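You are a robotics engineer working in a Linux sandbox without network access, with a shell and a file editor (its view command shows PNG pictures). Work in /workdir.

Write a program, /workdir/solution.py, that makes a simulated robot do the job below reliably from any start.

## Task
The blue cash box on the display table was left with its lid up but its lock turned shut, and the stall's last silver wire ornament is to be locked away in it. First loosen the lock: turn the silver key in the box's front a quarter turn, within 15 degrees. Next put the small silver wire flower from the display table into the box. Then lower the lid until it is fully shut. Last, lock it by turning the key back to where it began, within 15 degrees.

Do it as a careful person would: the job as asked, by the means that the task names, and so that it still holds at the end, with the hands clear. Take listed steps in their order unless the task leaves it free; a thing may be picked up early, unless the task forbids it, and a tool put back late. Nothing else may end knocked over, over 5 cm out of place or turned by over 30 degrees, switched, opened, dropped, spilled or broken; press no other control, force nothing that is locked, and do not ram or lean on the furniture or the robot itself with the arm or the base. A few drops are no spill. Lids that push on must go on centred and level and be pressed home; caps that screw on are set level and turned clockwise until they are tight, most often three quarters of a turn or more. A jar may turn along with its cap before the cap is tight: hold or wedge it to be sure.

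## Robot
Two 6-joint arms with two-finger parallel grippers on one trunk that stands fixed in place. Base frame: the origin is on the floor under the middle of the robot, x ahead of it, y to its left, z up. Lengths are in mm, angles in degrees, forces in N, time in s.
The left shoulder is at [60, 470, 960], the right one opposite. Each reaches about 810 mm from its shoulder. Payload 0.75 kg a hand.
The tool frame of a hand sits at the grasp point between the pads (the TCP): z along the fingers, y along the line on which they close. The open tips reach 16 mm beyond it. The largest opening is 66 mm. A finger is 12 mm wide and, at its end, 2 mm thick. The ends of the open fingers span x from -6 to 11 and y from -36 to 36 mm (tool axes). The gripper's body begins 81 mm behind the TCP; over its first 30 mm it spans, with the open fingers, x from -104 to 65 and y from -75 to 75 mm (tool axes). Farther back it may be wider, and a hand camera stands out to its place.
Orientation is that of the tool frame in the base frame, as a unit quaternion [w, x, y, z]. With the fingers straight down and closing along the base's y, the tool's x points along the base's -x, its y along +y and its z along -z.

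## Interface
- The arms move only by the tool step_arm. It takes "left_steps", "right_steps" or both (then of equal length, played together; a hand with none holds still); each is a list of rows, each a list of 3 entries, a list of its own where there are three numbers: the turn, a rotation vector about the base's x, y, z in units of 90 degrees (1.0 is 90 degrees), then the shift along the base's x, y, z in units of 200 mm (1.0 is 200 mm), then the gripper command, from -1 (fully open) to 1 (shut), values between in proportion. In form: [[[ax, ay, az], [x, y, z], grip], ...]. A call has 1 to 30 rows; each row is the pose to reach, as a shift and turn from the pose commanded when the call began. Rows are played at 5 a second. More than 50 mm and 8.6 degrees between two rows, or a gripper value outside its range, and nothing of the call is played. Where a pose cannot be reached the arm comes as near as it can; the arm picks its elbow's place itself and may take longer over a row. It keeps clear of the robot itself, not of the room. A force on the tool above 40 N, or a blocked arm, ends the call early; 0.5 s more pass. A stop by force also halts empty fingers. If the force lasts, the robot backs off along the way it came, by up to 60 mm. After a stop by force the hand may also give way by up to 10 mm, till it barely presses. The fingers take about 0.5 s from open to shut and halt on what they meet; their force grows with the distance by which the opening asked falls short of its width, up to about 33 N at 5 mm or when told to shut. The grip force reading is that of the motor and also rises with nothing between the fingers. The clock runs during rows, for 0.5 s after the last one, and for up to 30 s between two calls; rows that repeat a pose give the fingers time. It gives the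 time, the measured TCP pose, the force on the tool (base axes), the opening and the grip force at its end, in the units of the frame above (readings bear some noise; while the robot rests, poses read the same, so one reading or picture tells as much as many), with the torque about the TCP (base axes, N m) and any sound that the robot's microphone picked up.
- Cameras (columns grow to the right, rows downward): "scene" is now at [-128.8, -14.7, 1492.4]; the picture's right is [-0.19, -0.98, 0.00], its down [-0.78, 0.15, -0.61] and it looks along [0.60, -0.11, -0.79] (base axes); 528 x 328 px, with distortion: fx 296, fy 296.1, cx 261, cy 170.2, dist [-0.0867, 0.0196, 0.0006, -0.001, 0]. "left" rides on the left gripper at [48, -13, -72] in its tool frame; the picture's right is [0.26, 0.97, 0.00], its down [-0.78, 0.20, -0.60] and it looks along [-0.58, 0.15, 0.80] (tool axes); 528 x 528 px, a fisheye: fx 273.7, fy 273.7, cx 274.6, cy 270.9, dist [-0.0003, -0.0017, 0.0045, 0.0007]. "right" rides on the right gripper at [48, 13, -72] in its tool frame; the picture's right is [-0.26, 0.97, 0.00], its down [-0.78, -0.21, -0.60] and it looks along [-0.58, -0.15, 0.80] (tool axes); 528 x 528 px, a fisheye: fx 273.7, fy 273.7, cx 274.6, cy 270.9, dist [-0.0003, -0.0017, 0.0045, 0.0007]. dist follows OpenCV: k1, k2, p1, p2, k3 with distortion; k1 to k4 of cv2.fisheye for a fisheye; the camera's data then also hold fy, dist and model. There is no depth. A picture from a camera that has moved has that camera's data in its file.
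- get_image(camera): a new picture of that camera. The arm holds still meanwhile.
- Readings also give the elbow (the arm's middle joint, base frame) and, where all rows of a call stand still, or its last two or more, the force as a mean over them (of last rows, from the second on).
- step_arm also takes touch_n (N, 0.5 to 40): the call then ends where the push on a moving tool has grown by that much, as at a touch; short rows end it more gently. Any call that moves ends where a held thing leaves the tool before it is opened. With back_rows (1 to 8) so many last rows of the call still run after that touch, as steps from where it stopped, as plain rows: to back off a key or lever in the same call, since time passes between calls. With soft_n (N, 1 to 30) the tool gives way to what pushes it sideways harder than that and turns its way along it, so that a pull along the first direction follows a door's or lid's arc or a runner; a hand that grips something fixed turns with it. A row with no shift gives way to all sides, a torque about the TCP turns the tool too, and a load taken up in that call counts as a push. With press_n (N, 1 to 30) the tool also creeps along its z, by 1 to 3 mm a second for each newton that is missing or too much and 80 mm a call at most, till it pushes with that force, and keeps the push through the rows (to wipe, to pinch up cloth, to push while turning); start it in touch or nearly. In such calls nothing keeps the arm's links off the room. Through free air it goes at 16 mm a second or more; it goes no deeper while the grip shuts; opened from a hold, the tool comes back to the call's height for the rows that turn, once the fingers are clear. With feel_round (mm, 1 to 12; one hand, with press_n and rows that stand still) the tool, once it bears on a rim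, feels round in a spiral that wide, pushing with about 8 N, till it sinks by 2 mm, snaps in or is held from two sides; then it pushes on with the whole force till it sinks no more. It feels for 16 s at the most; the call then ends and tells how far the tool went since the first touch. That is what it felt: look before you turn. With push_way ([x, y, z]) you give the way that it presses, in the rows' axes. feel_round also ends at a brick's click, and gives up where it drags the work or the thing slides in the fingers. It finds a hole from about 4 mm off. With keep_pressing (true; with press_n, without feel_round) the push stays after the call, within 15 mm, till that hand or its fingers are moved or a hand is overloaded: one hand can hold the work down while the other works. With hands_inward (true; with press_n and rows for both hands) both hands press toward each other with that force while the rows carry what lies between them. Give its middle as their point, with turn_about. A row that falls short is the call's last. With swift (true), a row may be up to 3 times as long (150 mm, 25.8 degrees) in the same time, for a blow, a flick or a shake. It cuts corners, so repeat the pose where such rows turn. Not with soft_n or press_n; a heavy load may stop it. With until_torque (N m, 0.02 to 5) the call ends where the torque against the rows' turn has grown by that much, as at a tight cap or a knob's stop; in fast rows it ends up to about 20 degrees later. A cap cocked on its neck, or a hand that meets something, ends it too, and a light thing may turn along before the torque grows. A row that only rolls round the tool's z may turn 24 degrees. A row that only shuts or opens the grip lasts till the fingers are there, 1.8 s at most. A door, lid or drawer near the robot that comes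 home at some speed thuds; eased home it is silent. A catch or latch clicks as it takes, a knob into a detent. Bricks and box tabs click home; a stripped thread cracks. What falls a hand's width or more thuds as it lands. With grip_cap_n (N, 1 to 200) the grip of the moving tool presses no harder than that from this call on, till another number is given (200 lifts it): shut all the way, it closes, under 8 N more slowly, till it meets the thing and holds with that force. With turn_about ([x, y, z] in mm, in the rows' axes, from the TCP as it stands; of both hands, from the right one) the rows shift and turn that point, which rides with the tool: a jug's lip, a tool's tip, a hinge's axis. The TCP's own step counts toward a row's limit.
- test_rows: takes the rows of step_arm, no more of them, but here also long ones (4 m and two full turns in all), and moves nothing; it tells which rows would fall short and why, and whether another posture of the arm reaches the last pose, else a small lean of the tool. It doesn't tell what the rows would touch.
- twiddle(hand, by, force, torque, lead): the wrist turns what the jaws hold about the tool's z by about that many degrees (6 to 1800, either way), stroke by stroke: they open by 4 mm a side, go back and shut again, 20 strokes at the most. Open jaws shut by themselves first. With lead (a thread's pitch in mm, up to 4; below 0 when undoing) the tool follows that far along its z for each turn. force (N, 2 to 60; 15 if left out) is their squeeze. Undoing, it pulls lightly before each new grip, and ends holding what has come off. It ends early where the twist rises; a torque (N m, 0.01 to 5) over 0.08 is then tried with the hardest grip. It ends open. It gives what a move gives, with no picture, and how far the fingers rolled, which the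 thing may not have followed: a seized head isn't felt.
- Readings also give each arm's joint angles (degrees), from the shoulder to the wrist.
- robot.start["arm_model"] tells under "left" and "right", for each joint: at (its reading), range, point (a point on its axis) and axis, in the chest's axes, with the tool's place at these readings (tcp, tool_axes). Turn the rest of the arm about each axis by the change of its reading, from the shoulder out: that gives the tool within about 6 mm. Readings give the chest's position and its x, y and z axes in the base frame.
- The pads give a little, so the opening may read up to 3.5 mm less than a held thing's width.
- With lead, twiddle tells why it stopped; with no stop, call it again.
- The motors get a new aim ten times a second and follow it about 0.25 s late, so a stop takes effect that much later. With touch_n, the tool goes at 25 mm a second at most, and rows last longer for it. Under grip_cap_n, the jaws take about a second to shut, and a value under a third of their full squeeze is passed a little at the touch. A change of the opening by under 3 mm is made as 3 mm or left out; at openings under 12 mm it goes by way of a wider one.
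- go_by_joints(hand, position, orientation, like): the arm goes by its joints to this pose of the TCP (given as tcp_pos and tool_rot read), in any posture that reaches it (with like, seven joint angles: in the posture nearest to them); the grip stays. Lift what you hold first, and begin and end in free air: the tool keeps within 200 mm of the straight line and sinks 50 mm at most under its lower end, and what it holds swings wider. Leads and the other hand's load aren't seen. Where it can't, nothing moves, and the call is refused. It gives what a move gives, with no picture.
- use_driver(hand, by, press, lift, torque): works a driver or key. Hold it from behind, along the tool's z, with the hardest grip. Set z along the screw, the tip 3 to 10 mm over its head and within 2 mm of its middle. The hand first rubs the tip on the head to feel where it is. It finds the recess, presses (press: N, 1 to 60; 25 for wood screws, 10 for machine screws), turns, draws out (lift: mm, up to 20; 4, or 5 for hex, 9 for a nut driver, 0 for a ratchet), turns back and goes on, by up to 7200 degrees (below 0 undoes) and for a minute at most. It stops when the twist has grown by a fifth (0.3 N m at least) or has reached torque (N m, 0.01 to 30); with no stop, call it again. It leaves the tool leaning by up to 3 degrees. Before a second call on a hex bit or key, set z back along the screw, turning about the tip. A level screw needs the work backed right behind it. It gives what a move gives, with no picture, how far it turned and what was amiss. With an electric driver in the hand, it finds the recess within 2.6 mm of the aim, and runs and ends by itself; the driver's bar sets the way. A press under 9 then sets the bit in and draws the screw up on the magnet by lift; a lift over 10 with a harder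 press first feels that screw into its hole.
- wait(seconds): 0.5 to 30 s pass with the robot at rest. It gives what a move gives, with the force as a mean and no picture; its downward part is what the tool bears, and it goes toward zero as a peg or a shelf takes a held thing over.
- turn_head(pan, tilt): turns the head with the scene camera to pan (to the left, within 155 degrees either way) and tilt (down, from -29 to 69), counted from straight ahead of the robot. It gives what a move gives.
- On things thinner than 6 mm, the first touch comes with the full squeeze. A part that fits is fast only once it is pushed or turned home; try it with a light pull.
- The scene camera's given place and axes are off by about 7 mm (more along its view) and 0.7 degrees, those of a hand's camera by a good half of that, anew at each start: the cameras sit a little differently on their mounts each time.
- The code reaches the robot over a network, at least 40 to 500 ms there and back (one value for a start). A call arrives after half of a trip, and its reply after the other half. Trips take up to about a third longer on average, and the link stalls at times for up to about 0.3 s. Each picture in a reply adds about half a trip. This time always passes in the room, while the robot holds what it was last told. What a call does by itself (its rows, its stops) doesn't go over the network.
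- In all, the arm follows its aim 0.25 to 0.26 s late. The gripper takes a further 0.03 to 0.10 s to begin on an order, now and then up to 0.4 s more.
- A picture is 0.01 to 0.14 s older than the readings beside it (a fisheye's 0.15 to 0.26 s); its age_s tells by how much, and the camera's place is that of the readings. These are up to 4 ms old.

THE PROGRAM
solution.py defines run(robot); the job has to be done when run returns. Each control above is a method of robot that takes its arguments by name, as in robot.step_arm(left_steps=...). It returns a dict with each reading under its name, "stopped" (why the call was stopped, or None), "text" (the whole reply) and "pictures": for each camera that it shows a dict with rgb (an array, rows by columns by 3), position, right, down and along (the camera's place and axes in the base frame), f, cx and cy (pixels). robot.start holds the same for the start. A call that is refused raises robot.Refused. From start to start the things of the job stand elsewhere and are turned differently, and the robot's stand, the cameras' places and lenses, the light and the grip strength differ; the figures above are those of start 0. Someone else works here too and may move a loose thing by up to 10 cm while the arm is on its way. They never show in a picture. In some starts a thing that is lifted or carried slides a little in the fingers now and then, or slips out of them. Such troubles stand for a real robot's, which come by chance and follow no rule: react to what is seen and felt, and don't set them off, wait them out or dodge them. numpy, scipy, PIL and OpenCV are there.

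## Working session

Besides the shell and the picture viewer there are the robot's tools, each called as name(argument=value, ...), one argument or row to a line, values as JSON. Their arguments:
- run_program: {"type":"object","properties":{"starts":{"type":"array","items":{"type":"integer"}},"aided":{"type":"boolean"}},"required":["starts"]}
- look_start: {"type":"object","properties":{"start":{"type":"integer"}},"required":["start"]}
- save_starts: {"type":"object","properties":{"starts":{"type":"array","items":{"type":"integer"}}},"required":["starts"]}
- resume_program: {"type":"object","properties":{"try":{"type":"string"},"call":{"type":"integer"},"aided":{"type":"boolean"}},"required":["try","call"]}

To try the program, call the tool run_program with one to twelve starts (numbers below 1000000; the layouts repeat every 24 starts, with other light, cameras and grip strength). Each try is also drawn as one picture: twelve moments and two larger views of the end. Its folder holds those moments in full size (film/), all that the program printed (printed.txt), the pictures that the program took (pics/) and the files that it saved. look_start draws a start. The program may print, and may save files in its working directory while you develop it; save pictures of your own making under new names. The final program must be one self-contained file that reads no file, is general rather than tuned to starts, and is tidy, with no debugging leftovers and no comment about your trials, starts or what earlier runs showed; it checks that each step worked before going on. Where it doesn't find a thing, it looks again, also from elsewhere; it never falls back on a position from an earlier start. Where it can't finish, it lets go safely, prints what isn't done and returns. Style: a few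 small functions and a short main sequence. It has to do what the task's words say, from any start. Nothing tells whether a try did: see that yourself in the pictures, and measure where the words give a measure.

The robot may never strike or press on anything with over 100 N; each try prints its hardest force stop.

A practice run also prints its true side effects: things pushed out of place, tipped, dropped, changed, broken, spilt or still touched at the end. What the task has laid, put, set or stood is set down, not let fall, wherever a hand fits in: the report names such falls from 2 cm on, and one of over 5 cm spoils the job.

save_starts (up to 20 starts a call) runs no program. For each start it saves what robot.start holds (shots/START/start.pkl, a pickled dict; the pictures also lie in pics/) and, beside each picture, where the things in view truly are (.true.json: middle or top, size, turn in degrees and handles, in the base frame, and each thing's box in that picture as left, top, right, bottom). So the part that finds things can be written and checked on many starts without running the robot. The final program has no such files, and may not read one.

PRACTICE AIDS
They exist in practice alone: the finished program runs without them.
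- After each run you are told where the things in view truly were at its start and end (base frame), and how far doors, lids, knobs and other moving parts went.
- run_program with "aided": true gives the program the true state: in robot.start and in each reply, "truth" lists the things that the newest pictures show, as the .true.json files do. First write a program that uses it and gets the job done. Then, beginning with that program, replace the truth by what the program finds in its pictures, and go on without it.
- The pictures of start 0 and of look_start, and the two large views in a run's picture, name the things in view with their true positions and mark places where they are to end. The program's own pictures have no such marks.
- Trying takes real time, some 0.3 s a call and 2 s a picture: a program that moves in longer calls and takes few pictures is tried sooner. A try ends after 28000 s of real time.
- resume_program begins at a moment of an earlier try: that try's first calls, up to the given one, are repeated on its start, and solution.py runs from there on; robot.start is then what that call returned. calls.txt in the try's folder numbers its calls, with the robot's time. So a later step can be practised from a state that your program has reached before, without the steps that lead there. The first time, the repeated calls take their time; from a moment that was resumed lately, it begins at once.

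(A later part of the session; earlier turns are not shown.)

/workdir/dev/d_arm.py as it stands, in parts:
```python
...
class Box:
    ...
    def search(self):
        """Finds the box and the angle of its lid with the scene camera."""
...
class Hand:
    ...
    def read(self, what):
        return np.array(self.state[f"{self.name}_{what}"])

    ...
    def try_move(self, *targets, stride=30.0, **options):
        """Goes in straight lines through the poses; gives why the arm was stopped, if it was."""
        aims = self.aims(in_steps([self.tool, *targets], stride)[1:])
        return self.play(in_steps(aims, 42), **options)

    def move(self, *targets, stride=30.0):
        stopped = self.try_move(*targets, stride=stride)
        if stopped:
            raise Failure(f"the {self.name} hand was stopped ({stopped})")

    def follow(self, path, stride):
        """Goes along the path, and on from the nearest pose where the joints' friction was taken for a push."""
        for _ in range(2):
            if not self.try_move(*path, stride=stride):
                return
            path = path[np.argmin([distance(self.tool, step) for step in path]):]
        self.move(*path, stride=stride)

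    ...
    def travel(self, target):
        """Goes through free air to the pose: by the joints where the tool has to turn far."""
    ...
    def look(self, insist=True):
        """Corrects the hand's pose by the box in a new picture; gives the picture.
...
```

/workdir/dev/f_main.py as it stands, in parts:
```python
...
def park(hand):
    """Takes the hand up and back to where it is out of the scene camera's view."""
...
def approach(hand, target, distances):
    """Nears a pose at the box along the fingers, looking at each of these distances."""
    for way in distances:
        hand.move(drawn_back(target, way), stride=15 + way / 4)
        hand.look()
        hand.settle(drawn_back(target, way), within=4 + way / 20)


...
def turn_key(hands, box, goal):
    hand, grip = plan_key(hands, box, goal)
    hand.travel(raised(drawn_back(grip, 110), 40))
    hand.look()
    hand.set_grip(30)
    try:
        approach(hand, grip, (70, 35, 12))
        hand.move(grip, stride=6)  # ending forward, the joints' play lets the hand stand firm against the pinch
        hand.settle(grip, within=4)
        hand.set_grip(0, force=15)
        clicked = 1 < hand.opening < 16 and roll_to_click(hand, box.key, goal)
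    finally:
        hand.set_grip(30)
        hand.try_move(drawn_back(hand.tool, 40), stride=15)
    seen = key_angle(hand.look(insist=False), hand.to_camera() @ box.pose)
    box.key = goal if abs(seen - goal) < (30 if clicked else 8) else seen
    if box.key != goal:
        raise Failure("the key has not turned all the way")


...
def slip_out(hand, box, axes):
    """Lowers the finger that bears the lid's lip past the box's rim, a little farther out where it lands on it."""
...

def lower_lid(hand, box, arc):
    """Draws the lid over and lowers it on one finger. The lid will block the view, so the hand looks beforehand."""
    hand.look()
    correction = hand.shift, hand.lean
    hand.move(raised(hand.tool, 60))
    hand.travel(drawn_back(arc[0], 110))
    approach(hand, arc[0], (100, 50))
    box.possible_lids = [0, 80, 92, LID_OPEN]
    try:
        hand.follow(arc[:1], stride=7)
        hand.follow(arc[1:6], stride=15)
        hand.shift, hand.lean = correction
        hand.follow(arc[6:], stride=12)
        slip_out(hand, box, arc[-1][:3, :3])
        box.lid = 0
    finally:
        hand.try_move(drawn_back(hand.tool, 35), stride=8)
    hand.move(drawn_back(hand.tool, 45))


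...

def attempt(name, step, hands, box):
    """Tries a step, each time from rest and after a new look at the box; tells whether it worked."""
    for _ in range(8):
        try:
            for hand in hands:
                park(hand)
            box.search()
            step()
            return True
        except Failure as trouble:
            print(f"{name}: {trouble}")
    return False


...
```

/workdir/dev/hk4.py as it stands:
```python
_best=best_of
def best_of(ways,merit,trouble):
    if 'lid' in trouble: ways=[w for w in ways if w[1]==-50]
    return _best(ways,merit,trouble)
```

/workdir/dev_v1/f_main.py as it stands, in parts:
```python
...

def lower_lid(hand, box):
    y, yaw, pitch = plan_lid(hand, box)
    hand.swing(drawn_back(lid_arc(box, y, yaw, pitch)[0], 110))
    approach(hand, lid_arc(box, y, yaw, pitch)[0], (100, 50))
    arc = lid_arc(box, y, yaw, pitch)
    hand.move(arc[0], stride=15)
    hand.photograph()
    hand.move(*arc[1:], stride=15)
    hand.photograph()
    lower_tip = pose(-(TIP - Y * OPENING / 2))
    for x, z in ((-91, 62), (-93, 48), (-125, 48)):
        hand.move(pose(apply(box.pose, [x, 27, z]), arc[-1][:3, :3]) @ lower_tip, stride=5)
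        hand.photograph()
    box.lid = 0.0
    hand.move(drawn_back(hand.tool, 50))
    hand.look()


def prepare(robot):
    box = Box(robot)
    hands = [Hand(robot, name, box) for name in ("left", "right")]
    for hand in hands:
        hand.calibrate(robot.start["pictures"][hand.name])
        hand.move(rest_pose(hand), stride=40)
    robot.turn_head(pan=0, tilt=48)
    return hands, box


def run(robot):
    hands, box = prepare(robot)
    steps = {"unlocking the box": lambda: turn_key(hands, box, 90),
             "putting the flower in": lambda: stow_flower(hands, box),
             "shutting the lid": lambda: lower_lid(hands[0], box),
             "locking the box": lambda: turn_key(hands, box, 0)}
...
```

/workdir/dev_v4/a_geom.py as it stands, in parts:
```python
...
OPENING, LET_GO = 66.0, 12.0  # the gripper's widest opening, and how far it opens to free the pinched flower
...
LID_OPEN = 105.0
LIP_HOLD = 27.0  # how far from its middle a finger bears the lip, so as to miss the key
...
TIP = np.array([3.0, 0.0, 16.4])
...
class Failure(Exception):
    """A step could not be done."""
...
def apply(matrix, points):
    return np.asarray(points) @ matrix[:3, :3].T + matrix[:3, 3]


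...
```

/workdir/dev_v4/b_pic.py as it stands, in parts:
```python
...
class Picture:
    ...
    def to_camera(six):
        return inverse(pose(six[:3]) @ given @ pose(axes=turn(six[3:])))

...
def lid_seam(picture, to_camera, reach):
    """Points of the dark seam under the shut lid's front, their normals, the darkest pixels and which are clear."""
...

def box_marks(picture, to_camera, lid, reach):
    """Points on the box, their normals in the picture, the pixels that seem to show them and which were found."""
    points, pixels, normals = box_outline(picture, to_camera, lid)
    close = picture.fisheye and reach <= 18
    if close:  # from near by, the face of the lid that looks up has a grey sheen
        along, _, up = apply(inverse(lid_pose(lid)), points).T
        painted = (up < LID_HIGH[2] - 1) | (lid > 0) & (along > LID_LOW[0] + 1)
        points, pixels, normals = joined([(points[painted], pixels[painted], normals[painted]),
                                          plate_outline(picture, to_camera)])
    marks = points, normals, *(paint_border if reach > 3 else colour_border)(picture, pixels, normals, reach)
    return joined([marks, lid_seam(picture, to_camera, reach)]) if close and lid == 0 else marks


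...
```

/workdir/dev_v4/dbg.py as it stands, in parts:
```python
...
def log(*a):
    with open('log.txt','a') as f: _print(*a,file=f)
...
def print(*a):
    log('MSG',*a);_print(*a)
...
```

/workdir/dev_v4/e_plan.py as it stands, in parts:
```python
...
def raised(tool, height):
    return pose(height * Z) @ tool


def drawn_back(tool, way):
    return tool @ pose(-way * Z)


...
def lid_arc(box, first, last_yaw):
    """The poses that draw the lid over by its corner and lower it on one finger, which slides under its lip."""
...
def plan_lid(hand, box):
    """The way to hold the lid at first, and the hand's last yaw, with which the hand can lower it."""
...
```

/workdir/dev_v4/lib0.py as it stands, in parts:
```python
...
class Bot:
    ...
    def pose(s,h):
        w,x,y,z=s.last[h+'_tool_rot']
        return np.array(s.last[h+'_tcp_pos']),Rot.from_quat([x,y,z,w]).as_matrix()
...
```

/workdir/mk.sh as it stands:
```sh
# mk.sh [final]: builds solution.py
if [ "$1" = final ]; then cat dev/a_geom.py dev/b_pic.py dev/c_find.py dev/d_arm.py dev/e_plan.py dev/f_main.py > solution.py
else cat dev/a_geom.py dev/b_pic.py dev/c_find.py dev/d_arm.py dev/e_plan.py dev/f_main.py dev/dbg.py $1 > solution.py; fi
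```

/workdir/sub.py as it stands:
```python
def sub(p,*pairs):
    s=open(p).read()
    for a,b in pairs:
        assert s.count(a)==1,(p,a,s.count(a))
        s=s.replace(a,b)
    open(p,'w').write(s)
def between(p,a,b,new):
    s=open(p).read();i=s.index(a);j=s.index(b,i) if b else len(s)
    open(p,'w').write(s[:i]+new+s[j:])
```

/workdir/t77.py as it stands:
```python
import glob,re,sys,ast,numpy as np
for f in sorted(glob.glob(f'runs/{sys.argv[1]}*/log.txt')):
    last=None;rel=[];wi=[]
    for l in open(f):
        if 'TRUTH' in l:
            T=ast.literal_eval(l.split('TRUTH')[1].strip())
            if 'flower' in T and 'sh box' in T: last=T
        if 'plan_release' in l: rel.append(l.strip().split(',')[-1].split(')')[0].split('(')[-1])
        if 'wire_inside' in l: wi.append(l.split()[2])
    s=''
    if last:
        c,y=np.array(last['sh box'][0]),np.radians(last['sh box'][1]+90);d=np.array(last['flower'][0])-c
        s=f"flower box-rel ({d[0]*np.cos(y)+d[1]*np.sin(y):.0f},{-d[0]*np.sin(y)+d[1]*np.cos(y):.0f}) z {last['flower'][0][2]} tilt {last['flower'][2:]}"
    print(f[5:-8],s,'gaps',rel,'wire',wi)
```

View /workdir/view/a.png

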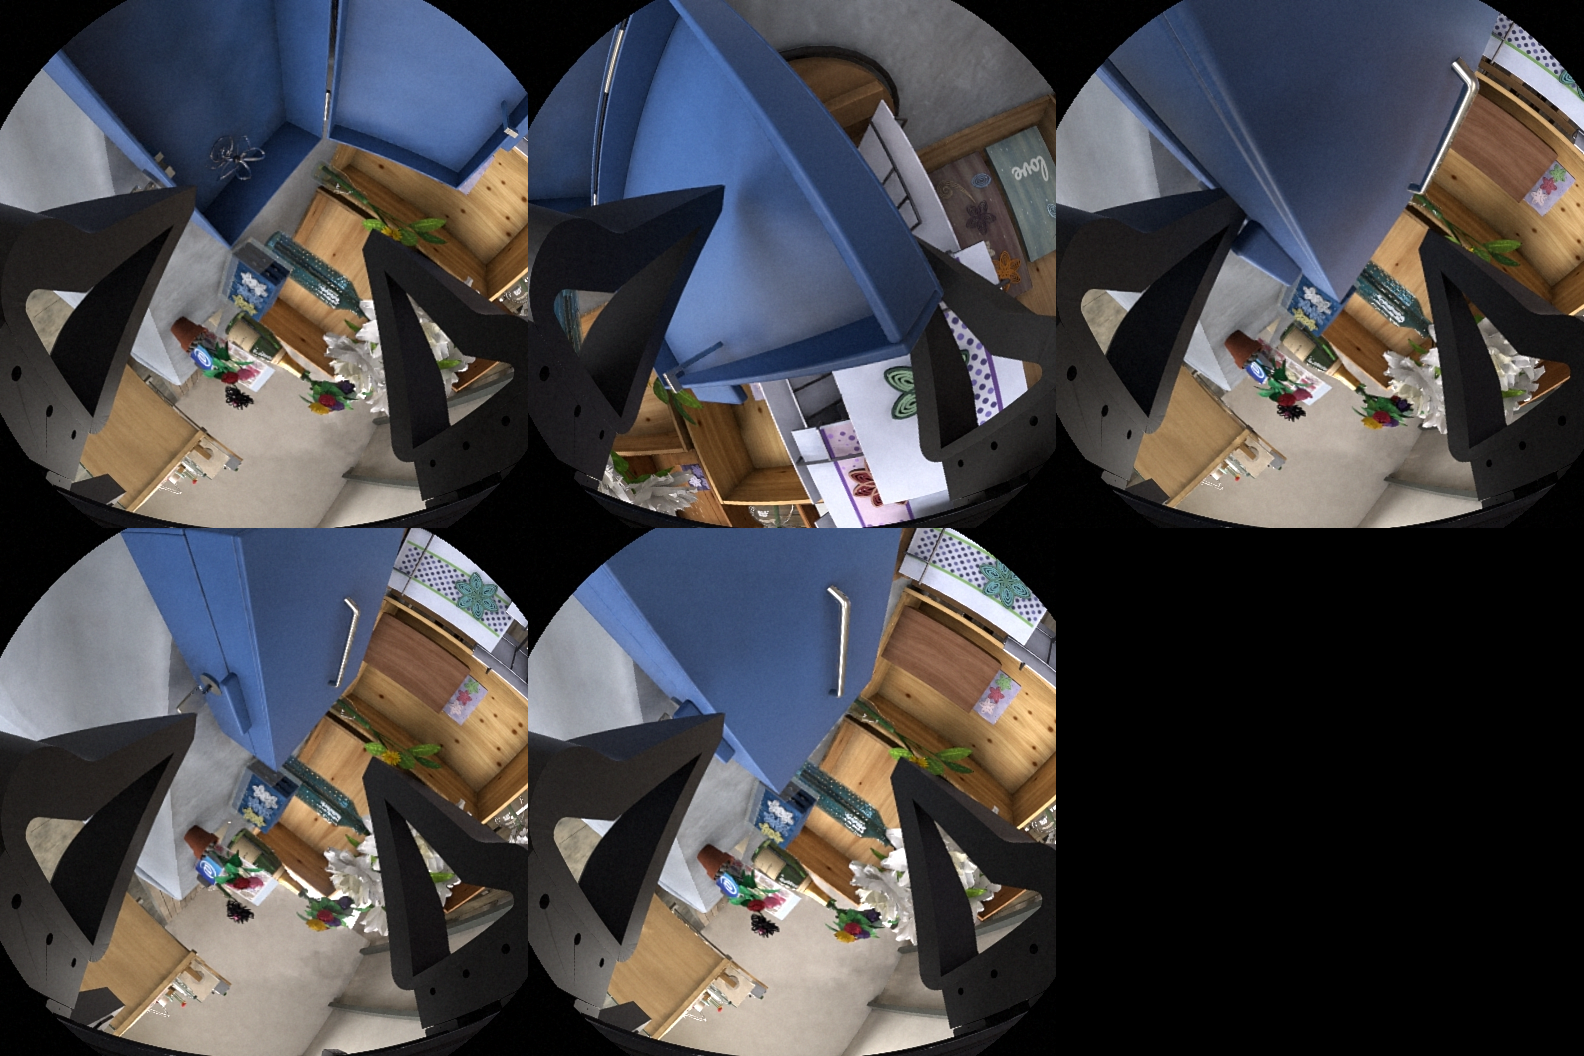

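```bash
cd /workdir && cat > t79.py <<'E'
import glob,re,numpy as np,collections
S=collections.defaultdict(list)
for f in sorted(glob.glob('runs/0*/log.txt')):
    if f[5:8]<'020': continue
    hand=None
    for l in open(f):
        if 'plan_key' in l: hand=re.search(r"'(\w+)'",l);hand=hand.group(1) if hand else None;k=-1
        if l.startswith('  locate'): hand=None
        if hand and 'photo' in l: k+=1;S[hand,k].append([])
        if hand and 'seam' in l and k>=0:
            p=l.split()
            if p[2]!='-': S[hand,k][-1].append((float(p[2]),int(p[1])))
for k in sorted(S):
    v=sorted(max(x) for x in S[k] if x);print(k,len(v),v[:8])
E
python t79.py; python t78.py | head -30
```

```text
('left', 0) 31 [(0.78, 36), (0.81, 36), (0.89, 38), (0.92, 38), (0.95, 37), (0.95, 38), (0.95, 38), (0.95, 38)]
('left', 1) 31 [(0.94, 17), (0.94, 17), (0.97, 37), (1.0, 13), (1.0, 14), (1.0, 14), (1.0, 15), (1.0, 20)]
('left', 2) 31 [(1.0, 8), (1.0, 9), (1.0, 9), (1.0, 10), (1.0, 10), (1.0, 11), (1.0, 12), (1.0, 12)]
('left', 3) 31 [(1.0, 6), (1.0, 7), (1.0, 7), (1.0, 7), (1.0, 7), (1.0, 9), (1.0, 9), (1.0, 10)]
('left', 4) 23 [(1.0, 36), (1.0, 38), (1.0, 38), (1.0, 38), (1.0, 38), (1.0, 38), (1.0, 38), (1.0, 38)]
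('right', 0) 9 [(0.82, 38), (0.82, 38), (0.87, 38), (0.97, 38), (0.97, 38), (1.0, 34), (1.0, 38), (1.0, 38)]
('right', 1) 9 [(1.0, 12), (1.0, 12), (1.0, 12), (1.0, 12), (1.0, 16), (1.0, 17), (1.0, 18), (1.0, 38)]
('right', 2) 9 [(1.0, 9), (1.0, 9), (1.0, 10), (1.0, 10), (1.0, 11), (1.0, 11), (1.0, 11), (1.0, 35)]
('right', 3) 9 [(1.0, 7), (1.0, 7), (1.0, 7), (1.0, 7), (1.0, 7), (1.0, 8), (1.0, 8), (1.0, 31)]
('right', 4) 5 [(1.0, 13), (1.0, 38), (1.0, 38), (1.0, 38), (1.0, 38)]
shut False 74
  settles 0 34 [-121.    -0.2   36.4] [0.8 1.8 0.9] w 4.4
  settles 1 30 [-121.7    1.    36.6] [1.2 2.4 1.1] w 5.6
  settles 2 4 [-122.1    0.3   36.3] [0.6 3.9 1.8] w 5.8
  settles 3 6 [-122.1   -0.    39.3] [1.4 2.5 2.8] w 6.2
     020_start110 l 0 [-123.     1.3   36.8] [-120.8   -1.3   36.6] 2.4 False False
     020_start110 r 1 [-120.6   -5.3   36.2] [-120.4   -5.1   35.9] 21.0 False False
     020_start110 r 1 [-120.5   -5.1   35.8] [-119.5   -5.4   36.9] 12.6 False False
     020_start110 r 2 [-120.3   -4.9   38.2] [-121.3   -6.    38.2] 11.1 True False
     020_start110 r 3 [-122.9   -5.3   36.4] [-122.7   -4.5   38.6] 10.8 True False
     020_start110 r 0 [-122.2   -4.5   37.3] [-120.2   -3.2   36.5] 12.6 False False
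     020_start110 r 0 [-121.3   -5.9   35.6] [-119.4   -4.2   36.6] 12.9 False False
     020_start112 l 0 [-122.4    0.2   37.4] [-120.4   -0.6   37.3] 2.2 False False
     020_start114 l 1 [-121.7    3.8   37.9] [-121.7    5.5   34.7] 5.5 False False
     020_start122 l 0 [-120.6    4.6   36. ] [-120.2    3.4   36. ] 6.5 False False
     020_start123 l 0 [-122.8    1.5   35.8] [-119.6    1.    34.9] 4.4 False False
     020_start124 l 0 [-122.3   -0.4   38.5] [-121.1    0.1   37.8] 2.3 False False
shut True 40
  settles 0 20 [-121.3   -0.9   37.2] [1.4 1.6 0.5] w 9.7
  settles 1 13 [-122.3    0.9   38.4] [2.4 1.8 1.1] w 8.7
  settles 2 5 [-123.3    0.9   39.9] [2.8 2.2 1.2] w 4.2
  settles 3 2 [-121.9    0.8   38.3] [0.9 0.3 0.7] w 10.6
     020_start112 l 0 [-122.2    1.6   36.8] [-120.8    0.2   36.4] 10.0 False False
     020_start114 l 1 [-120.8    2.9   37.5] [-119.9    0.9   40.3] 10.0 False False
     020_start122 l 2 [-120.6    3.9   36.6] [-119.7    3.7   39.5] 8.4 False False
     020_start123 r 1 [-121.5    0.8   36.8] [-120.9    0.4   36.9] 9.9 False False
     020_start124 l 1 [-122.4   -0.6   37.2] [-124.7   -1.2   37.9] 7.1 False False
     023_start251 r 2 [-122.     0.1   37.4] [-122.4    3.    41.8] 0.0 True False
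     023_start251 r 2 [-122.3    1.2   37.5] [-122.8    0.    40.5] 3.4 True False
     024_start255 l 2 [-123.9   -0.1   36.5] [-128.2   -2.3   39.5] 4.7 True False
```

```bash
cd /workdir && python - <<'E'
from sub import *
between('dev/f_main.py','def lower_lid(','def attempt(','''def lower_lid(hand, box):
    """Draws the lid over and lowers it on one finger. The lid will block the view, so the hand looks beforehand."""
    arc = lid_arc(box, *plan_lid(hand, box))
    hand.travel(raised(arc[-1], 50))
    hand.move(drawn_back(arc[-1], 55))
    hand.look()
    correction = hand.shift, hand.lean
    hand.move(raised(hand.tool, 60))
    hand.travel(drawn_back(arc[0], 110))
    approach(hand, arc[0], (100, 50))
    box.possible_lids = [0, 80, 92, LID_OPEN]
    try:
        hand.follow(arc[:1], stride=7)
        hand.follow(arc[1:6], stride=15)
        hand.shift, hand.lean = correction
        hand.follow(arc[6:], stride=12)
        slip_out(hand, box, arc[-1][:3, :3])
    finally:
        hand.try_move(drawn_back(hand.tool, 35), stride=8)
    hand.move(drawn_back(hand.tool, 45))


def shut_lid(hand, box):
    if box.lid:
        lower_lid(hand, box)
        park(hand)
        box.search()
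    if box.lid:
        raise Failure("the lid has not come down")
    box.possible_lids = [0]


''')
sub('dev/f_main.py',
('''    hand.travel(raised(drawn_back(grip, 110), 40))
    hand.look()
''','''    hand.travel(raised(drawn_back(grip, 110), 40))
    picture = hand.look()
    if goal == 0 and not is_shut(picture, hand.to_camera() @ box.pose):
        raise Failure("the lid is not fully shut")
'''))
sub('dev/b_pic.py',
('''def box_marks(''','''def is_shut(picture, to_camera):
    """Tells whether nothing but a thin seam shows between the lid and the box."""
    *_, thin = lid_seam(picture, to_camera, 2)
    return 2 * thin.sum() > len(thin)


def box_marks('''))
E
sed -n '/^def lower_lid/,/^def run/p' dev/f_main.py | head -60; sh mk.sh dev/hk4.py; python -c "import solution"
```

```text
def lower_lid(hand, box):
    """Draws the lid over and lowers it on one finger. The lid will block the view, so the hand looks beforehand."""
    arc = lid_arc(box, *plan_lid(hand, box))
    hand.travel(raised(arc[-1], 50))
    hand.move(drawn_back(arc[-1], 55))
    hand.look()
    correction = hand.shift, hand.lean
    hand.move(raised(hand.tool, 60))
    hand.travel(drawn_back(arc[0], 110))
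    approach(hand, arc[0], (100, 50))
    box.possible_lids = [0, 80, 92, LID_OPEN]
    try:
        hand.follow(arc[:1], stride=7)
        hand.follow(arc[1:6], stride=15)
        hand.shift, hand.lean = correction
        hand.follow(arc[6:], stride=12)
        slip_out(hand, box, arc[-1][:3, :3])
    finally:
        hand.try_move(drawn_back(hand.tool, 35), stride=8)
    hand.move(drawn_back(hand.tool, 45))


def shut_lid(hand, box):
    if box.lid:
        lower_lid(hand, box)
        park(hand)
        box.search()
    if box.lid:
        raise Failure("the lid has not come down")
    box.possible_lids = [0]


def attempt(name, step, hands, box):
    """Tries a step, each time from rest and after a new look at the box; tells whether it worked."""
    for _ in range(8):
        try:
            for hand in hands:
                park(hand)
            box.search()
            step()
            return True
        except Failure as trouble:
            print(f"{name}: {trouble}")
    return False


def run(robot):
```

run_program(
  starts=[264,267,276,287,284,312],
  aided=true,
)

```text
start 264: the program ran to its end; ended at 153 s after 104 calls; force stops 0; side effects: none; picture: runs/026_start264/film.png
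truly, at the start (base frame, mm): cash box key middle [514.0, 16.0, 774.0], turned to 0.0 degrees (shut 0.0, open 90.0); wire flower middle [524.0, -147.0, 762.0], turned 106.0 degrees; cash box middle [591.0, 58.0, 768.0], turned -60.0 degrees; cash box lid middle [703.0, 123.0, 874.0], turned to 105.0 degrees (shut 0.0, open 105.0); potted pink roses middle [538.0, -300.0, 814.0], turned -90.0 degrees; potted scarlet roses middle [585.0, 359.0, 813.0], turned -90.0 degrees
truly, at the end (base frame, mm): cash box middle [594.0, 59.0, 768.0], turned -60.0 degrees; cash box lid middle [591.0, 58.0, 816.0], turned to -0.0 degrees (shut 0.0, open 105.0); potted pink roses middle [538.0, -300.0, 814.0], turned -90.0 degrees; potted scarlet roses middle [585.0, 359.0, 813.0], turned -90.0 degrees; contact card bundle middle [561.0, -439.0, 773.0], turned -104.0 degrees; black loop flower middle [563.0, -563.0, 836.0], turned -89.0 degrees; picture sign middle [614.0, -452.0, 826.0], turned -104.0 degrees
truly, parts that move: cash box key turns from 0 (shut) to 90 (open) degrees: 0 at the start, 0 to 90 on the way, 0 at the end; cash box lid turns from 0 (shut) to 105 (open) degrees: 105 at the start, -0 to 105 on the way, -0 at the end; card spinner carousel turns from 0 (shut) to 360 (open) degrees: 0 at the start, 0 to 0 on the way, 0 at the end

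start 267: the program ran to its end; ended at 160 s after 103 calls; force stops 0; side effects: none; picture: runs/026_start267/film.png
truly, at the start (base frame, mm): cash box key middle [500.0, 27.0, 774.0], turned to 0.0 degrees (shut 0.0, open 90.0); wire flower middle [533.0, -164.0, 762.0], turned 12.0 degrees; cash box middle [582.0, 60.0, 768.0], turned -66.0 degrees; cash box lid middle [700.0, 112.0, 874.0], turned to 105.0 degrees (shut 0.0, open 105.0); potted scarlet roses middle [585.0, 309.0, 813.0], turned -90.0 degrees
truly, at the end (base frame, mm): cash box key middle [499.0, 28.0, 774.0], turned to 1.1 degrees (shut 0.0, open 90.0); cash box middle [582.0, 61.0, 768.0], turned -67.0 degrees; cash box lid middle [579.0, 60.0, 816.0], turned to -0.0 degrees (shut 0.0, open 105.0); potted pink roses middle [538.0, -350.0, 814.0], turned -90.0 degrees; potted scarlet roses middle [585.0, 309.0, 813.0], turned -90.0 degrees; contact card bundle middle [561.0, -489.0, 773.0], turned -104.0 degrees; picture sign middle [614.0, -502.0, 826.0], turned -104.0 degrees; black loop flower middle [563.0, -613.0, 836.0], turned -89.0 degrees
truly, parts that move: cash box key turns from 0 (shut) to 90 (open) degrees: 0 at the start, 0 to 90 on the way, 1.1 at the end; cash box lid turns from 0 (shut) to 105 (open) degrees: 105 at the start, -0 to 105 on the way, -0 at the end; card spinner carousel turns from 0 (shut) to 360 (open) degrees: 0 at the start, 0 to 0 on the way, 0 at the end

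start 276: the program ran to its end; ended at 171 s after 102 calls; force stops 0; side effects: none; picture: runs/026_start276/film.png
truly, at the start (base frame, mm): cash box key middle [518.0, 63.0, 774.0], turned to 0.0 degrees (shut 0.0, open 90.0); wire flower middle [527.0, -147.0, 762.0], turned 132.0 degrees; cash box middle [593.0, 110.0, 768.0], turned -56.0 degrees; cash box lid middle [700.0, 182.0, 874.0], turned to 105.0 degrees (shut 0.0, open 105.0); potted scarlet roses middle [585.0, 409.0, 813.0], turned -90.0 degrees; potted pink roses middle [538.0, -250.0, 814.0], turned -90.0 degrees; green flower card middle [775.0, 289.0, 1019.0], turned -90.0 degrees; pink flower card middle [799.0, 231.0, 1107.0], turned -90.0 degrees; purple flower card middle [775.0, 289.0, 1220.0], turned -90.0 degrees
truly, at the end (base frame, mm): cash box key middle [518.0, 63.0, 774.0], turned to 0.0 degrees (shut 0.0, open 90.0); cash box middle [593.0, 110.0, 768.0], turned -56.0 degrees; cash box lid middle [590.0, 108.0, 816.0], turned to -0.0 degrees (shut 0.0, open 105.0); potted pink roses middle [538.0, -250.0, 814.0], turned -90.0 degrees; black loop flower middle [563.0, -513.0, 836.0], turned -89.0 degrees; contact card bundle middle [561.0, -389.0, 773.0], turned -104.0 degrees; picture sign middle [614.0, -402.0, 826.0], turned -104.0 degrees; potted scarlet roses middle [585.0, 409.0, 813.0], turned -90.0 degrees; business card stand middle [561.0, -389.0, 760.0], turned -104.0 degrees
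truly, parts that move: cash box key turns from 0 (shut) to 90 (open) degrees: 0 at the start, 0 to 89.5 on the way, 0 at the end; cash box lid turns from 0 (shut) to 105 (open) degrees: 105 at the start, -0 to 105 on the way, -0 at the end; card spinner carousel turns from 0 (shut) to 360 (open) degrees: 0 at the start, 0 to 0 on the way, 0 at the end

start 287: the program ran to its end; ended at 161 s after 109 calls; force stops 0; side effects: none; picture: runs/026_start287/film.png
truly, at the start (base frame, mm): cash box key middle [566.0, 51.0, 774.0], turned to 0.0 degrees (shut 0.0, open 90.0); wire flower middle [609.0, -102.0, 762.0], turned -111.0 degrees; cash box middle [641.0, 97.0, 768.0], turned -57.0 degrees; cash box lid middle [749.0, 168.0, 874.0], turned to 105.0 degrees (shut 0.0, open 105.0)
truly, at the end (base frame, mm): cash box middle [645.0, 95.0, 768.0], turned -56.0 degrees; cash box lid middle [642.0, 93.0, 816.0], turned to -0.0 degrees (shut 0.0, open 105.0); potted pink roses middle [588.0, -250.0, 814.0], turned -90.0 degrees; black loop flower middle [613.0, -513.0, 836.0], turned -89.0 degrees; contact card bundle middle [611.0, -389.0, 773.0], turned -104.0 degrees; picture sign middle [664.0, -402.0, 826.0], turned -104.0 degrees
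truly, parts that move: cash box key turns from 0 (shut) to 90 (open) degrees: 0 at the start, 0 to 90 on the way, 0.9 at the end; cash box lid turns from 0 (shut) to 105 (open) degrees: 105 at the start, -0 to 105 on the way, -0 at the end; card spinner carousel turns from 0 (shut) to 360 (open) degrees: 0 at the start, 0 to 0 on the way, 0 at the end

start 284: the program ran to its end; ended at 184 s after 108 calls; force stops 0; side effects: none; picture: runs/026_start284/film.png
truly, at the start (base frame, mm): cash box key middle [508.0, 86.0, 774.0], turned to 0.0 degrees (shut 0.0, open 90.0); wire flower middle [539.0, -134.0, 762.0], turned 61.0 degrees; cash box middle [586.0, 128.0, 768.0], turned -60.0 degrees; cash box lid middle [698.0, 192.0, 874.0], turned to 105.0 degrees (shut 0.0, open 105.0); potted pink roses middle [538.0, -250.0, 814.0], turned -90.0 degrees
truly, at the end (base frame, mm): cash box key middle [506.0, 87.0, 774.0], turned to 0.0 degrees (shut 0.0, open 90.0); cash box middle [585.0, 129.0, 768.0], turned -60.0 degrees; cash box lid middle [582.0, 127.0, 816.0], turned to -0.0 degrees (shut 0.0, open 105.0); potted pink roses middle [538.0, -250.0, 814.0], turned -90.0 degrees; black loop flower middle [563.0, -513.0, 836.0], turned -89.0 degrees; contact card bundle middle [561.0, -389.0, 773.0], turned -104.0 degrees; picture sign middle [614.0, -402.0, 826.0], turned -104.0 degrees; potted scarlet roses middle [585.0, 409.0, 813.0], turned -90.0 degrees; business card stand middle [561.0, -389.0, 760.0], turned -104.0 degrees
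truly, parts that move: cash box key turns from 0 (shut) to 90 (open) degrees: 0 at the start, 0 to 90 on the way, 0 at the end; cash box lid turns from 0 (shut) to 105 (open) degrees: 105 at the start, -0 to 105 on the way, -0 at the end; card spinner carousel turns from 0 (shut) to 360 (open) degrees: 0 at the start, 0 to 0 on the way, 0 at the end

start 312: the program ran to its end; ended at 162 s after 101 calls; force stops 0; side effects: none; picture: runs/026_start312/film.png
truly, at the start (base frame, mm): cash box key middle [514.0, 16.0, 774.0], turned to 0.0 degrees (shut 0.0, open 90.0); wire flower middle [524.0, -147.0, 762.0], turned 106.0 degrees; cash box middle [591.0, 58.0, 768.0], turned -60.0 degrees; cash box lid middle [703.0, 123.0, 874.0], turned to 105.0 degrees (shut 0.0, open 105.0); potted pink roses middle [538.0, -300.0, 814.0], turned -90.0 degrees
truly, at the end (base frame, mm): cash box middle [595.0, 60.0, 768.0], turned -60.0 degrees; cash box lid middle [592.0, 58.0, 816.0], turned to -0.0 degrees (shut 0.0, open 105.0); potted pink roses middle [538.0, -300.0, 814.0], turned -90.0 degrees; potted scarlet roses middle [585.0, 359.0, 813.0], turned -90.0 degrees; contact card bundle middle [561.0, -439.0, 773.0], turned -104.0 degrees; black loop flower middle [563.0, -563.0, 836.0], turned -89.0 degrees; picture sign middle [614.0, -452.0, 826.0], turned -104.0 degrees
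truly, parts that move: cash box key turns from 0 (shut) to 90 (open) degrees: 0 at the start, 0 to 90 on the way, 1.1 at the end; cash box lid turns from 0 (shut) to 105 (open) degrees: 105 at the start, -0 to 105 on the way, -0 at the end; card spinner carousel turns from 0 (shut) to 360 (open) degrees: 0 at the start, 0 to 0 on the way, 0 at the end
```

```bash
cd /workdir && python t77.py 026; grep -h -o "\['.*\]" runs/02[3-6]*/log.txt | sed 's/[0-9.]\+/N/g' | sort | uniq -c | sort -rn | head; grep -h "grip_cap_n': 15" runs/026*/log.txt | cut -c1-130; grep -h residual runs/02[56]*/log.txt
```

```text
026_start264 flower box-rel (-20,-74) z 764.0 tilt [0] gaps ['1.0'] wire ['496']
026_start267 flower box-rel (-24,-63) z 764.0 tilt [0] gaps ['1.0'] wire ['344']
026_start276 flower box-rel (-43,-88) z 764.0 tilt [0] gaps ['8.5'] wire ['373']
026_start284 flower box-rel (-37,-82) z 764.0 tilt [0] gaps ['7.0'] wire ['337']
026_start287 flower box-rel (-41,-93) z 764.0 tilt [0] gaps ['7.0'] wire ['416']
026_start312 flower box-rel (-21,-68) z 764.0 tilt [0] gaps ['1.0'] wire ['471']
     65 ['heard: click']
     35 ['stops so far: N, the hardest at N N']
      6 ['heard: thud']
      2 ['left hand out of reach, approached as far as the arm can: row N (row N: joint N at its end (N is at the shoulder); short by N mm and N degrees)']
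      1 ['heard: thud', 'stops so far: N, the hardest at N N']
  [17.9] l step_arm {'grip_cap_n': 15} box-rel [-120.6    2.8   36.9] q [ 61.  63.  56. -60.  55. -61.] w 5.3 17.0 F [-15.  24.   
  [136.5] r step_arm {'grip_cap_n': 15} box-rel [-120.8    0.8   37.2] q [  54.   51.   79.  -78.   25. -169.] w 11.8 13.1 F [-6. 
  [20.4] l step_arm {'grip_cap_n': 15} box-rel [-122.9    1.9   36.2] q [ 64.  60.  62. -65.  54. -60.] w 4.0 17.4 F [-7.  9.  7.]
  [142.1] r step_arm {'grip_cap_n': 15} box-rel [-119.6    0.6   36.9] q [  57.   51.   81.  -86.   24. -162.] w 10.7 13.2 F [ -6.
  [23.2] l step_arm {'grip_cap_n': 15} box-rel [-121.2    1.    36.7] q [ 59.  60.  60. -58.  60. -59.] w 4.3 16.0 F [-11.  18.   
  [153.7] l step_arm {'grip_cap_n': 15} box-rel [-121.8    1.1   36. ] q [ 59.  60.  60. -57.  61.  20.] w 10.6 14.8 F [-9. 12.  6
  [24.8] l step_arm {'grip_cap_n': 15} box-rel [-121.5    0.4   35.9] q [ 60.  58.  65. -60.  62. -59.] w 3.1 17.0 F [-1. -3.  3.]
  [166.0] l step_arm {'grip_cap_n': 15} box-rel [-120.4    1.2   36.7] q [ 60.  58.  66. -61.  62.  26.] w 10.8 15.7 F [-9. 13.  5
  [18.6] r step_arm {'grip_cap_n': 15} box-rel [-120.1    1.6   36. ] q [ 52.  62.  56. -58.  25.  67.] w 3.0 16.7 F [-8. -9.  6.]
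  [143.9] r step_arm {'grip_cap_n': 15} box-rel [-120.6    2.9   37.3] q [ 53.  64.  51. -56.  33. -14.] w 11.3 14.3 F [-11. -14. 
  [20.5] r step_arm {'grip_cap_n': 15} box-rel [-120.9    1.7   36.1] q [ 54.  51.  80. -82.  25. 100.] w 3.0 17.2 F [-4. -5.  4.]
  [145.8] r step_arm {'grip_cap_n': 15} box-rel [-120.5    1.9   36.7] q [  54.   51.   80.  -83.   24. -164.] w 10.7 15.4 F [ -7.
```

```bash
cd /workdir && grep -n "thud" runs/02[3-6]*/log.txt | cut -c1-260; grep -n "out of reach, appr" runs/02[3-6]*/log.txt | cut -c1-200
```

```text
runs/023_start249/log.txt:156:  [125.1] l step_arm  box-rel [-91.3  23.5  86.3] q [ 56.  60.  56. -65.  66.  17.] w 65.9 0.0 F [-12.  17.   6.] M [0.1 0.1 0.3]  ['heard: thud']
runs/023_start250/log.txt:187:  [197.1] l step_arm  box-rel [-91.   23.   89.5] q [ 55.  63.  50. -66.  69.  16.] w 66.0 0.0 F [-9. 13.  6.] M [0.1 0.1 0.3]  ['heard: thud']
runs/024_start253/log.txt:168:  [140.3] l step_arm  box-rel [-92.8  22.1  86.6] q [ 54.  44.  92. -77.  56.  35.] w 66.0 0.1 F [-7.  7.  6.] M [ 0.1 -0.   0.3]  ['heard: thud']
runs/024_start254/log.txt:128:  [136.6] l step_arm  box-rel [-90.9  24.3  87.5] q [ 57.  49.  80. -71.  58.  33.] w 65.5 0.1 F [-9. 14.  7.] M [0.2 0.  0.4]  ['heard: thud']
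runs/024_start257/log.txt:128:  [107.4] l step_arm  box-rel [-92.7  23.2  88.4] q [ 58.  48.  81. -72.  57.  31.] w 65.9 0.1 F [-6.  8.  6.] M [ 0.2 -0.   0.3]  ['heard: thud']
runs/025_start267/log.txt:154:  [139.1] l step_arm  box-rel [-100.8   52.7  101.6] q [ 57.  52.  69. -84.  35.  26.] w 66.0 0.0 F [ 14. -21.  -9.] M [-0.2  0.2 -0.3]  ['heard: thud', 'stops so far: 2, the hardest at 40 N']
runs/026_start276/log.txt:122:  [121.0] l step_arm  box-rel [-87.2  27.3  87.4] q [  51.   40.   98. -110.   32.   58.] w 65.7 0.0 F [-8. 10.  8.] M [-0.1  0.3 -0.2]  ['heard: thud']
runs/024_start253/log.txt:108:  [90.9] l step_arm  box-rel [ -94.3 -190.6   37.3] q [  49.   70.   39.  -20.   27. -152.] w 41.8 0.0 F [-6.  7.  5.] M [0.  0.1 0.1]  ['left hand out of reach, approach
runs/024_start253/log.txt:110:  [92.4] l step_arm  box-rel [ -94.5 -191.4   37.8] q [  49.   70.   39.  -21.   27. -151.] w 41.8 0.0 F [-2.  3.  5.] M [0.2 0.3 0.1]  ['left hand out of reach, approach
```

```bash
cd /workdir && cat > t80.py <<'E'
import glob,re,ast,numpy as np
def rel(l): return np.array(re.search(r'box-rel \[(.*?)\]',l).group(1).split(),float)
for f in sorted(glob.glob('runs/02[2-6]*/log.txt')):
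    L=open(f).read().split('\n')
    I=[i for i,l in enumerate(L) if 'plan_lid' in l]
    if not I: continue
    i=I[0];P=[j for j in range(i,len(L)) if L[j].startswith('  photo')]
    if len(P)<5: continue
    j=P[4];T=ast.literal_eval(L[j+1].split('TRUTH')[1].strip())
    seg=[]
    for l in L[j+2:]:
        if 'step_arm' not in l: break
        seg.append(l)
    th=any('thud' in l for l in L[i:j+8])
    print(f[5:-8],L[i].split('),')[1].split(')')[0],'photo',L[j].split()[1],'lid',T.get('ox lid'),rel(L[j-1]),[rel(l).tolist() for l in seg[:1]],len(seg),'THUD' if th else '')
E
python t80.py
```

```text
022_start110  -5 photo 34 lid [6.6] [-67.2  28.5 104.6] [[-89.8, 22.5, 88.3]] 3 THUD
022_start123  -5 photo 25 lid [8.0] [-64.4  29.  106.7] [[-89.6, 24.1, 88.6]] 3 THUD
022_start128  -28 photo 34 lid [6.8] [-67.9  26.2 102.3] [[-91.2, 23.5, 89.9]] 3 
022_start129  -5 photo 25 lid [6.1] [-67.1  30.  100.9] [[-91.0, 23.7, 87.2]] 3 
023_start241  -5 photo 22 lid [6.7] [-64.8  28.4 102.9] [[-91.3, 23.6, 89.9]] 3 
023_start242  -5 photo 19 lid [6.0] [-65.1  27.9 100.6] [[-92.0, 22.9, 89.0]] 3 
023_start243  -18 photo 21 lid [6.2] [-66.1  25.5 101.8] [[-89.6, 27.1, 87.3]] 3 
023_start244  -5 photo 19 lid [6.1] [-66.9  29.6 103.1] [[-91.1, 23.6, 86.8]] 3 
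023_start245  -5 photo 28 lid [6.8] [-66.1  29.2 104.8] [[-90.3, 24.2, 86.5]] 3 
023_start246  -5 photo 19 lid [6.9] [-65.5  29.2 105.9] [[-90.2, 24.1, 86.1]] 3 
023_start247  -5 photo 19 lid [5.2] [-73.4  20.5 100.7] [[-91.5, 23.7, 89.9]] 3 
023_start248  -5 photo 19 lid [7.4] [-65.7  29.7 105.4] [[-89.6, 23.4, 86.5]] 3 
023_start249  -5 photo 22 lid [5.2] [-67.4  29.1 101.1] [[-91.3, 23.5, 86.3]] 3 THUD
023_start250  -5 photo 27 lid [5.8] [-65.7  29.5  99.8] [[-91.0, 23.0, 89.5]] 3 THUD
023_start251  -36 photo 21 lid [6.4] [-68.7  24.4 101.4] [[-88.7, 26.5, 86.6]] 3 
024_start252  -5 photo 19 lid [5.9] [-64.7  29.1 100.9] [[-92.2, 21.6, 89.5]] 3 
024_start253  -5 photo 25 lid [7.2] [-64.4  29.5 108. ] [[-92.8, 22.1, 86.6]] 3 THUD
024_start254  -5 photo 19 lid [6.9] [-65.7  28.8 103.7] [[-90.9, 24.3, 87.5]] 3 THUD
024_start255  -5 photo 23 lid [6.6] [-64.5  28.8 103.6] [[-91.7, 23.7, 87.4]] 3 
024_start256  -5 photo 23 lid [7.7] [-66.6  28.5 106.3] [[-89.7, 24.3, 87.0]] 3 
024_start257  -5 photo 19 lid [5.3] [-68.2  25.4 102.2] [[-92.7, 23.2, 88.4]] 3 THUD
024_start258  -28 photo 21 lid [7.0] [-68.4  23.1 102. ] [[-88.0, 27.1, 87.3]] 3 
024_start259  -5 photo 25 lid [4.9] [-64.6  29.6 101.6] [[-90.1, 23.0, 89.4]] 3 
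024_start260  -5 photo 19 lid [7.3] [-64.2  29.5 104.2] [[-91.7, 24.1, 86.2]] 3 
024_start261  -5 photo 19 lid [6.1] [-65.1  29.2 103.2] [[-90.6, 24.0, 87.8]] 3 
024_start262  -5 photo 27 lid [6.4] [-64.3  30.5 102.6] [[-90.2, 23.9, 86.6]] 3 
024_start263  -5 photo 19 lid [6.3] [-64.7  29.9 102. ] [[-88.9, 23.9, 89.1]] 3 
025_start264  -50 photo 19 lid [4.7] [-72.5  21.3  97.3] [[-86.8, 26.7, 88.8]] 3 
025_start267  -50 photo 22 lid [12.9] [-69.6  18.7 117.7] [[-83.6, 28.7, 89.3]] 3 THUD
025_start276  -50 photo 19 lid [6.6] [-70.4  21.9 104.4] [[-86.8, 27.1, 87.4]] 3 
025_start284  -50 photo 19 lid [6.5] [-73.   22.6 103.3] [[-86.6, 26.2, 88.6]] 3 
025_start287  -50 photo 19 lid [5.7] [-72.7  19.7  98.4] [[-85.8, 28.8, 87.3]] 3 
025_start288  -50 photo 19 lid [5.6] [-72.6  20.7  99.5] [[-86.3, 28.2, 87.8]] 3 
026_start264  -50 photo 19 lid [3.7] [-74.7  18.9  93. ] [[-88.1, 27.2, 87.8]] 4 
026_start267  -50 photo 19 lid [7.7] [-75.4  20.  104.1] [[-87.5, 28.7, 86.0]] 4 
026_start276  -50 photo 19 lid [6.4] [-70.8  22.  104.3] [[-87.2, 27.3, 87.4]] 4 THUD
026_start284  -50 photo 19 lid [6.6] [-72.6  23.1 104.2] [[-86.7, 25.9, 86.9]] 4 
026_start287  -50 photo 19 lid [7.1] [-73.2  21.4 103.2] [[-83.7, 27.4, 91.2]] 8 
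026_start312  -50 photo 19 lid [5.5] [-73.   21.6  98.1] [[-86.1, 28.4, 87.3]] 4 
```

```bash
cd /workdir && python - <<'E'
from sub import *
between('dev/f_main.py','def slip_out(','def lower_lid(','''def slip_out(hand, box, axes):
    """Lowers the finger that bears the lid's lip aslant past the box's rim, farther out where it lands on it."""
    for x in (-86, -92, -98):
        above, below = (pose(apply(box.pose, tip), axes) @ pose(Y * OPENING / 2 - TIP)
                        for tip in ([x, LIP_HOLD, 66], [x - 10, LIP_HOLD, 47]))
        hand.follow([above, below], stride=2.5)
        lag = (hand.tool - below)[2, 3]
        if lag < 7:
            return
        hand.move(raised(hand.tool, lag + 3), stride=5)


''')
E
sh mk.sh; python -c "import solution"; cat > t81.py <<'E'
import ast,re,collections
src=''.join(open(f'dev/{f}.py').read() for f in ('a_geom','b_pic','c_find','d_arm','e_plan','f_main'))
t=ast.parse(src)
names=set()
for n in ast.walk(t):
    if isinstance(n,(ast.FunctionDef,ast.ClassDef)): names.add(n.name)
    if isinstance(n,ast.Name) and isinstance(n.ctx,ast.Store): names.add(n.id)
    if isinstance(n,ast.Attribute) and isinstance(n.ctx,ast.Store): names.add(n.attr)
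    if isinstance(n,ast.alias): names.add(n.asname or n.name)
used=collections.Counter([n.id for n in ast.walk(t) if isinstance(n,ast.Name) and isinstance(n.ctx,ast.Load)]+[n.attr for n in ast.walk(t) if isinstance(n,ast.Attribute) and isinstance(n.ctx,ast.Load)])
print('unused',[n for n in names if not used[n]])
print('long',[(i+1,len(l)) for i,l in enumerate(src.split('\n')) if len(l)>120], len(src.split('\n')))
print(sorted(((n.end_lineno-n.lineno+1,n.name) for n in ast.walk(t) if isinstance(n,ast.FunctionDef)),reverse=True)[:8])
E
python t81.py
```

```text
unused ['_', 'run', 'WALL', '__init__']
long [] 1266
[(24, 'find_mount'), (23, '__init__'), (22, 'plan_release'), (21, 'stow_flower'), (20, 'turn_key'), (20, 'plan_aside'), (20, 'lower_lid'), (19, 'survey')]
```

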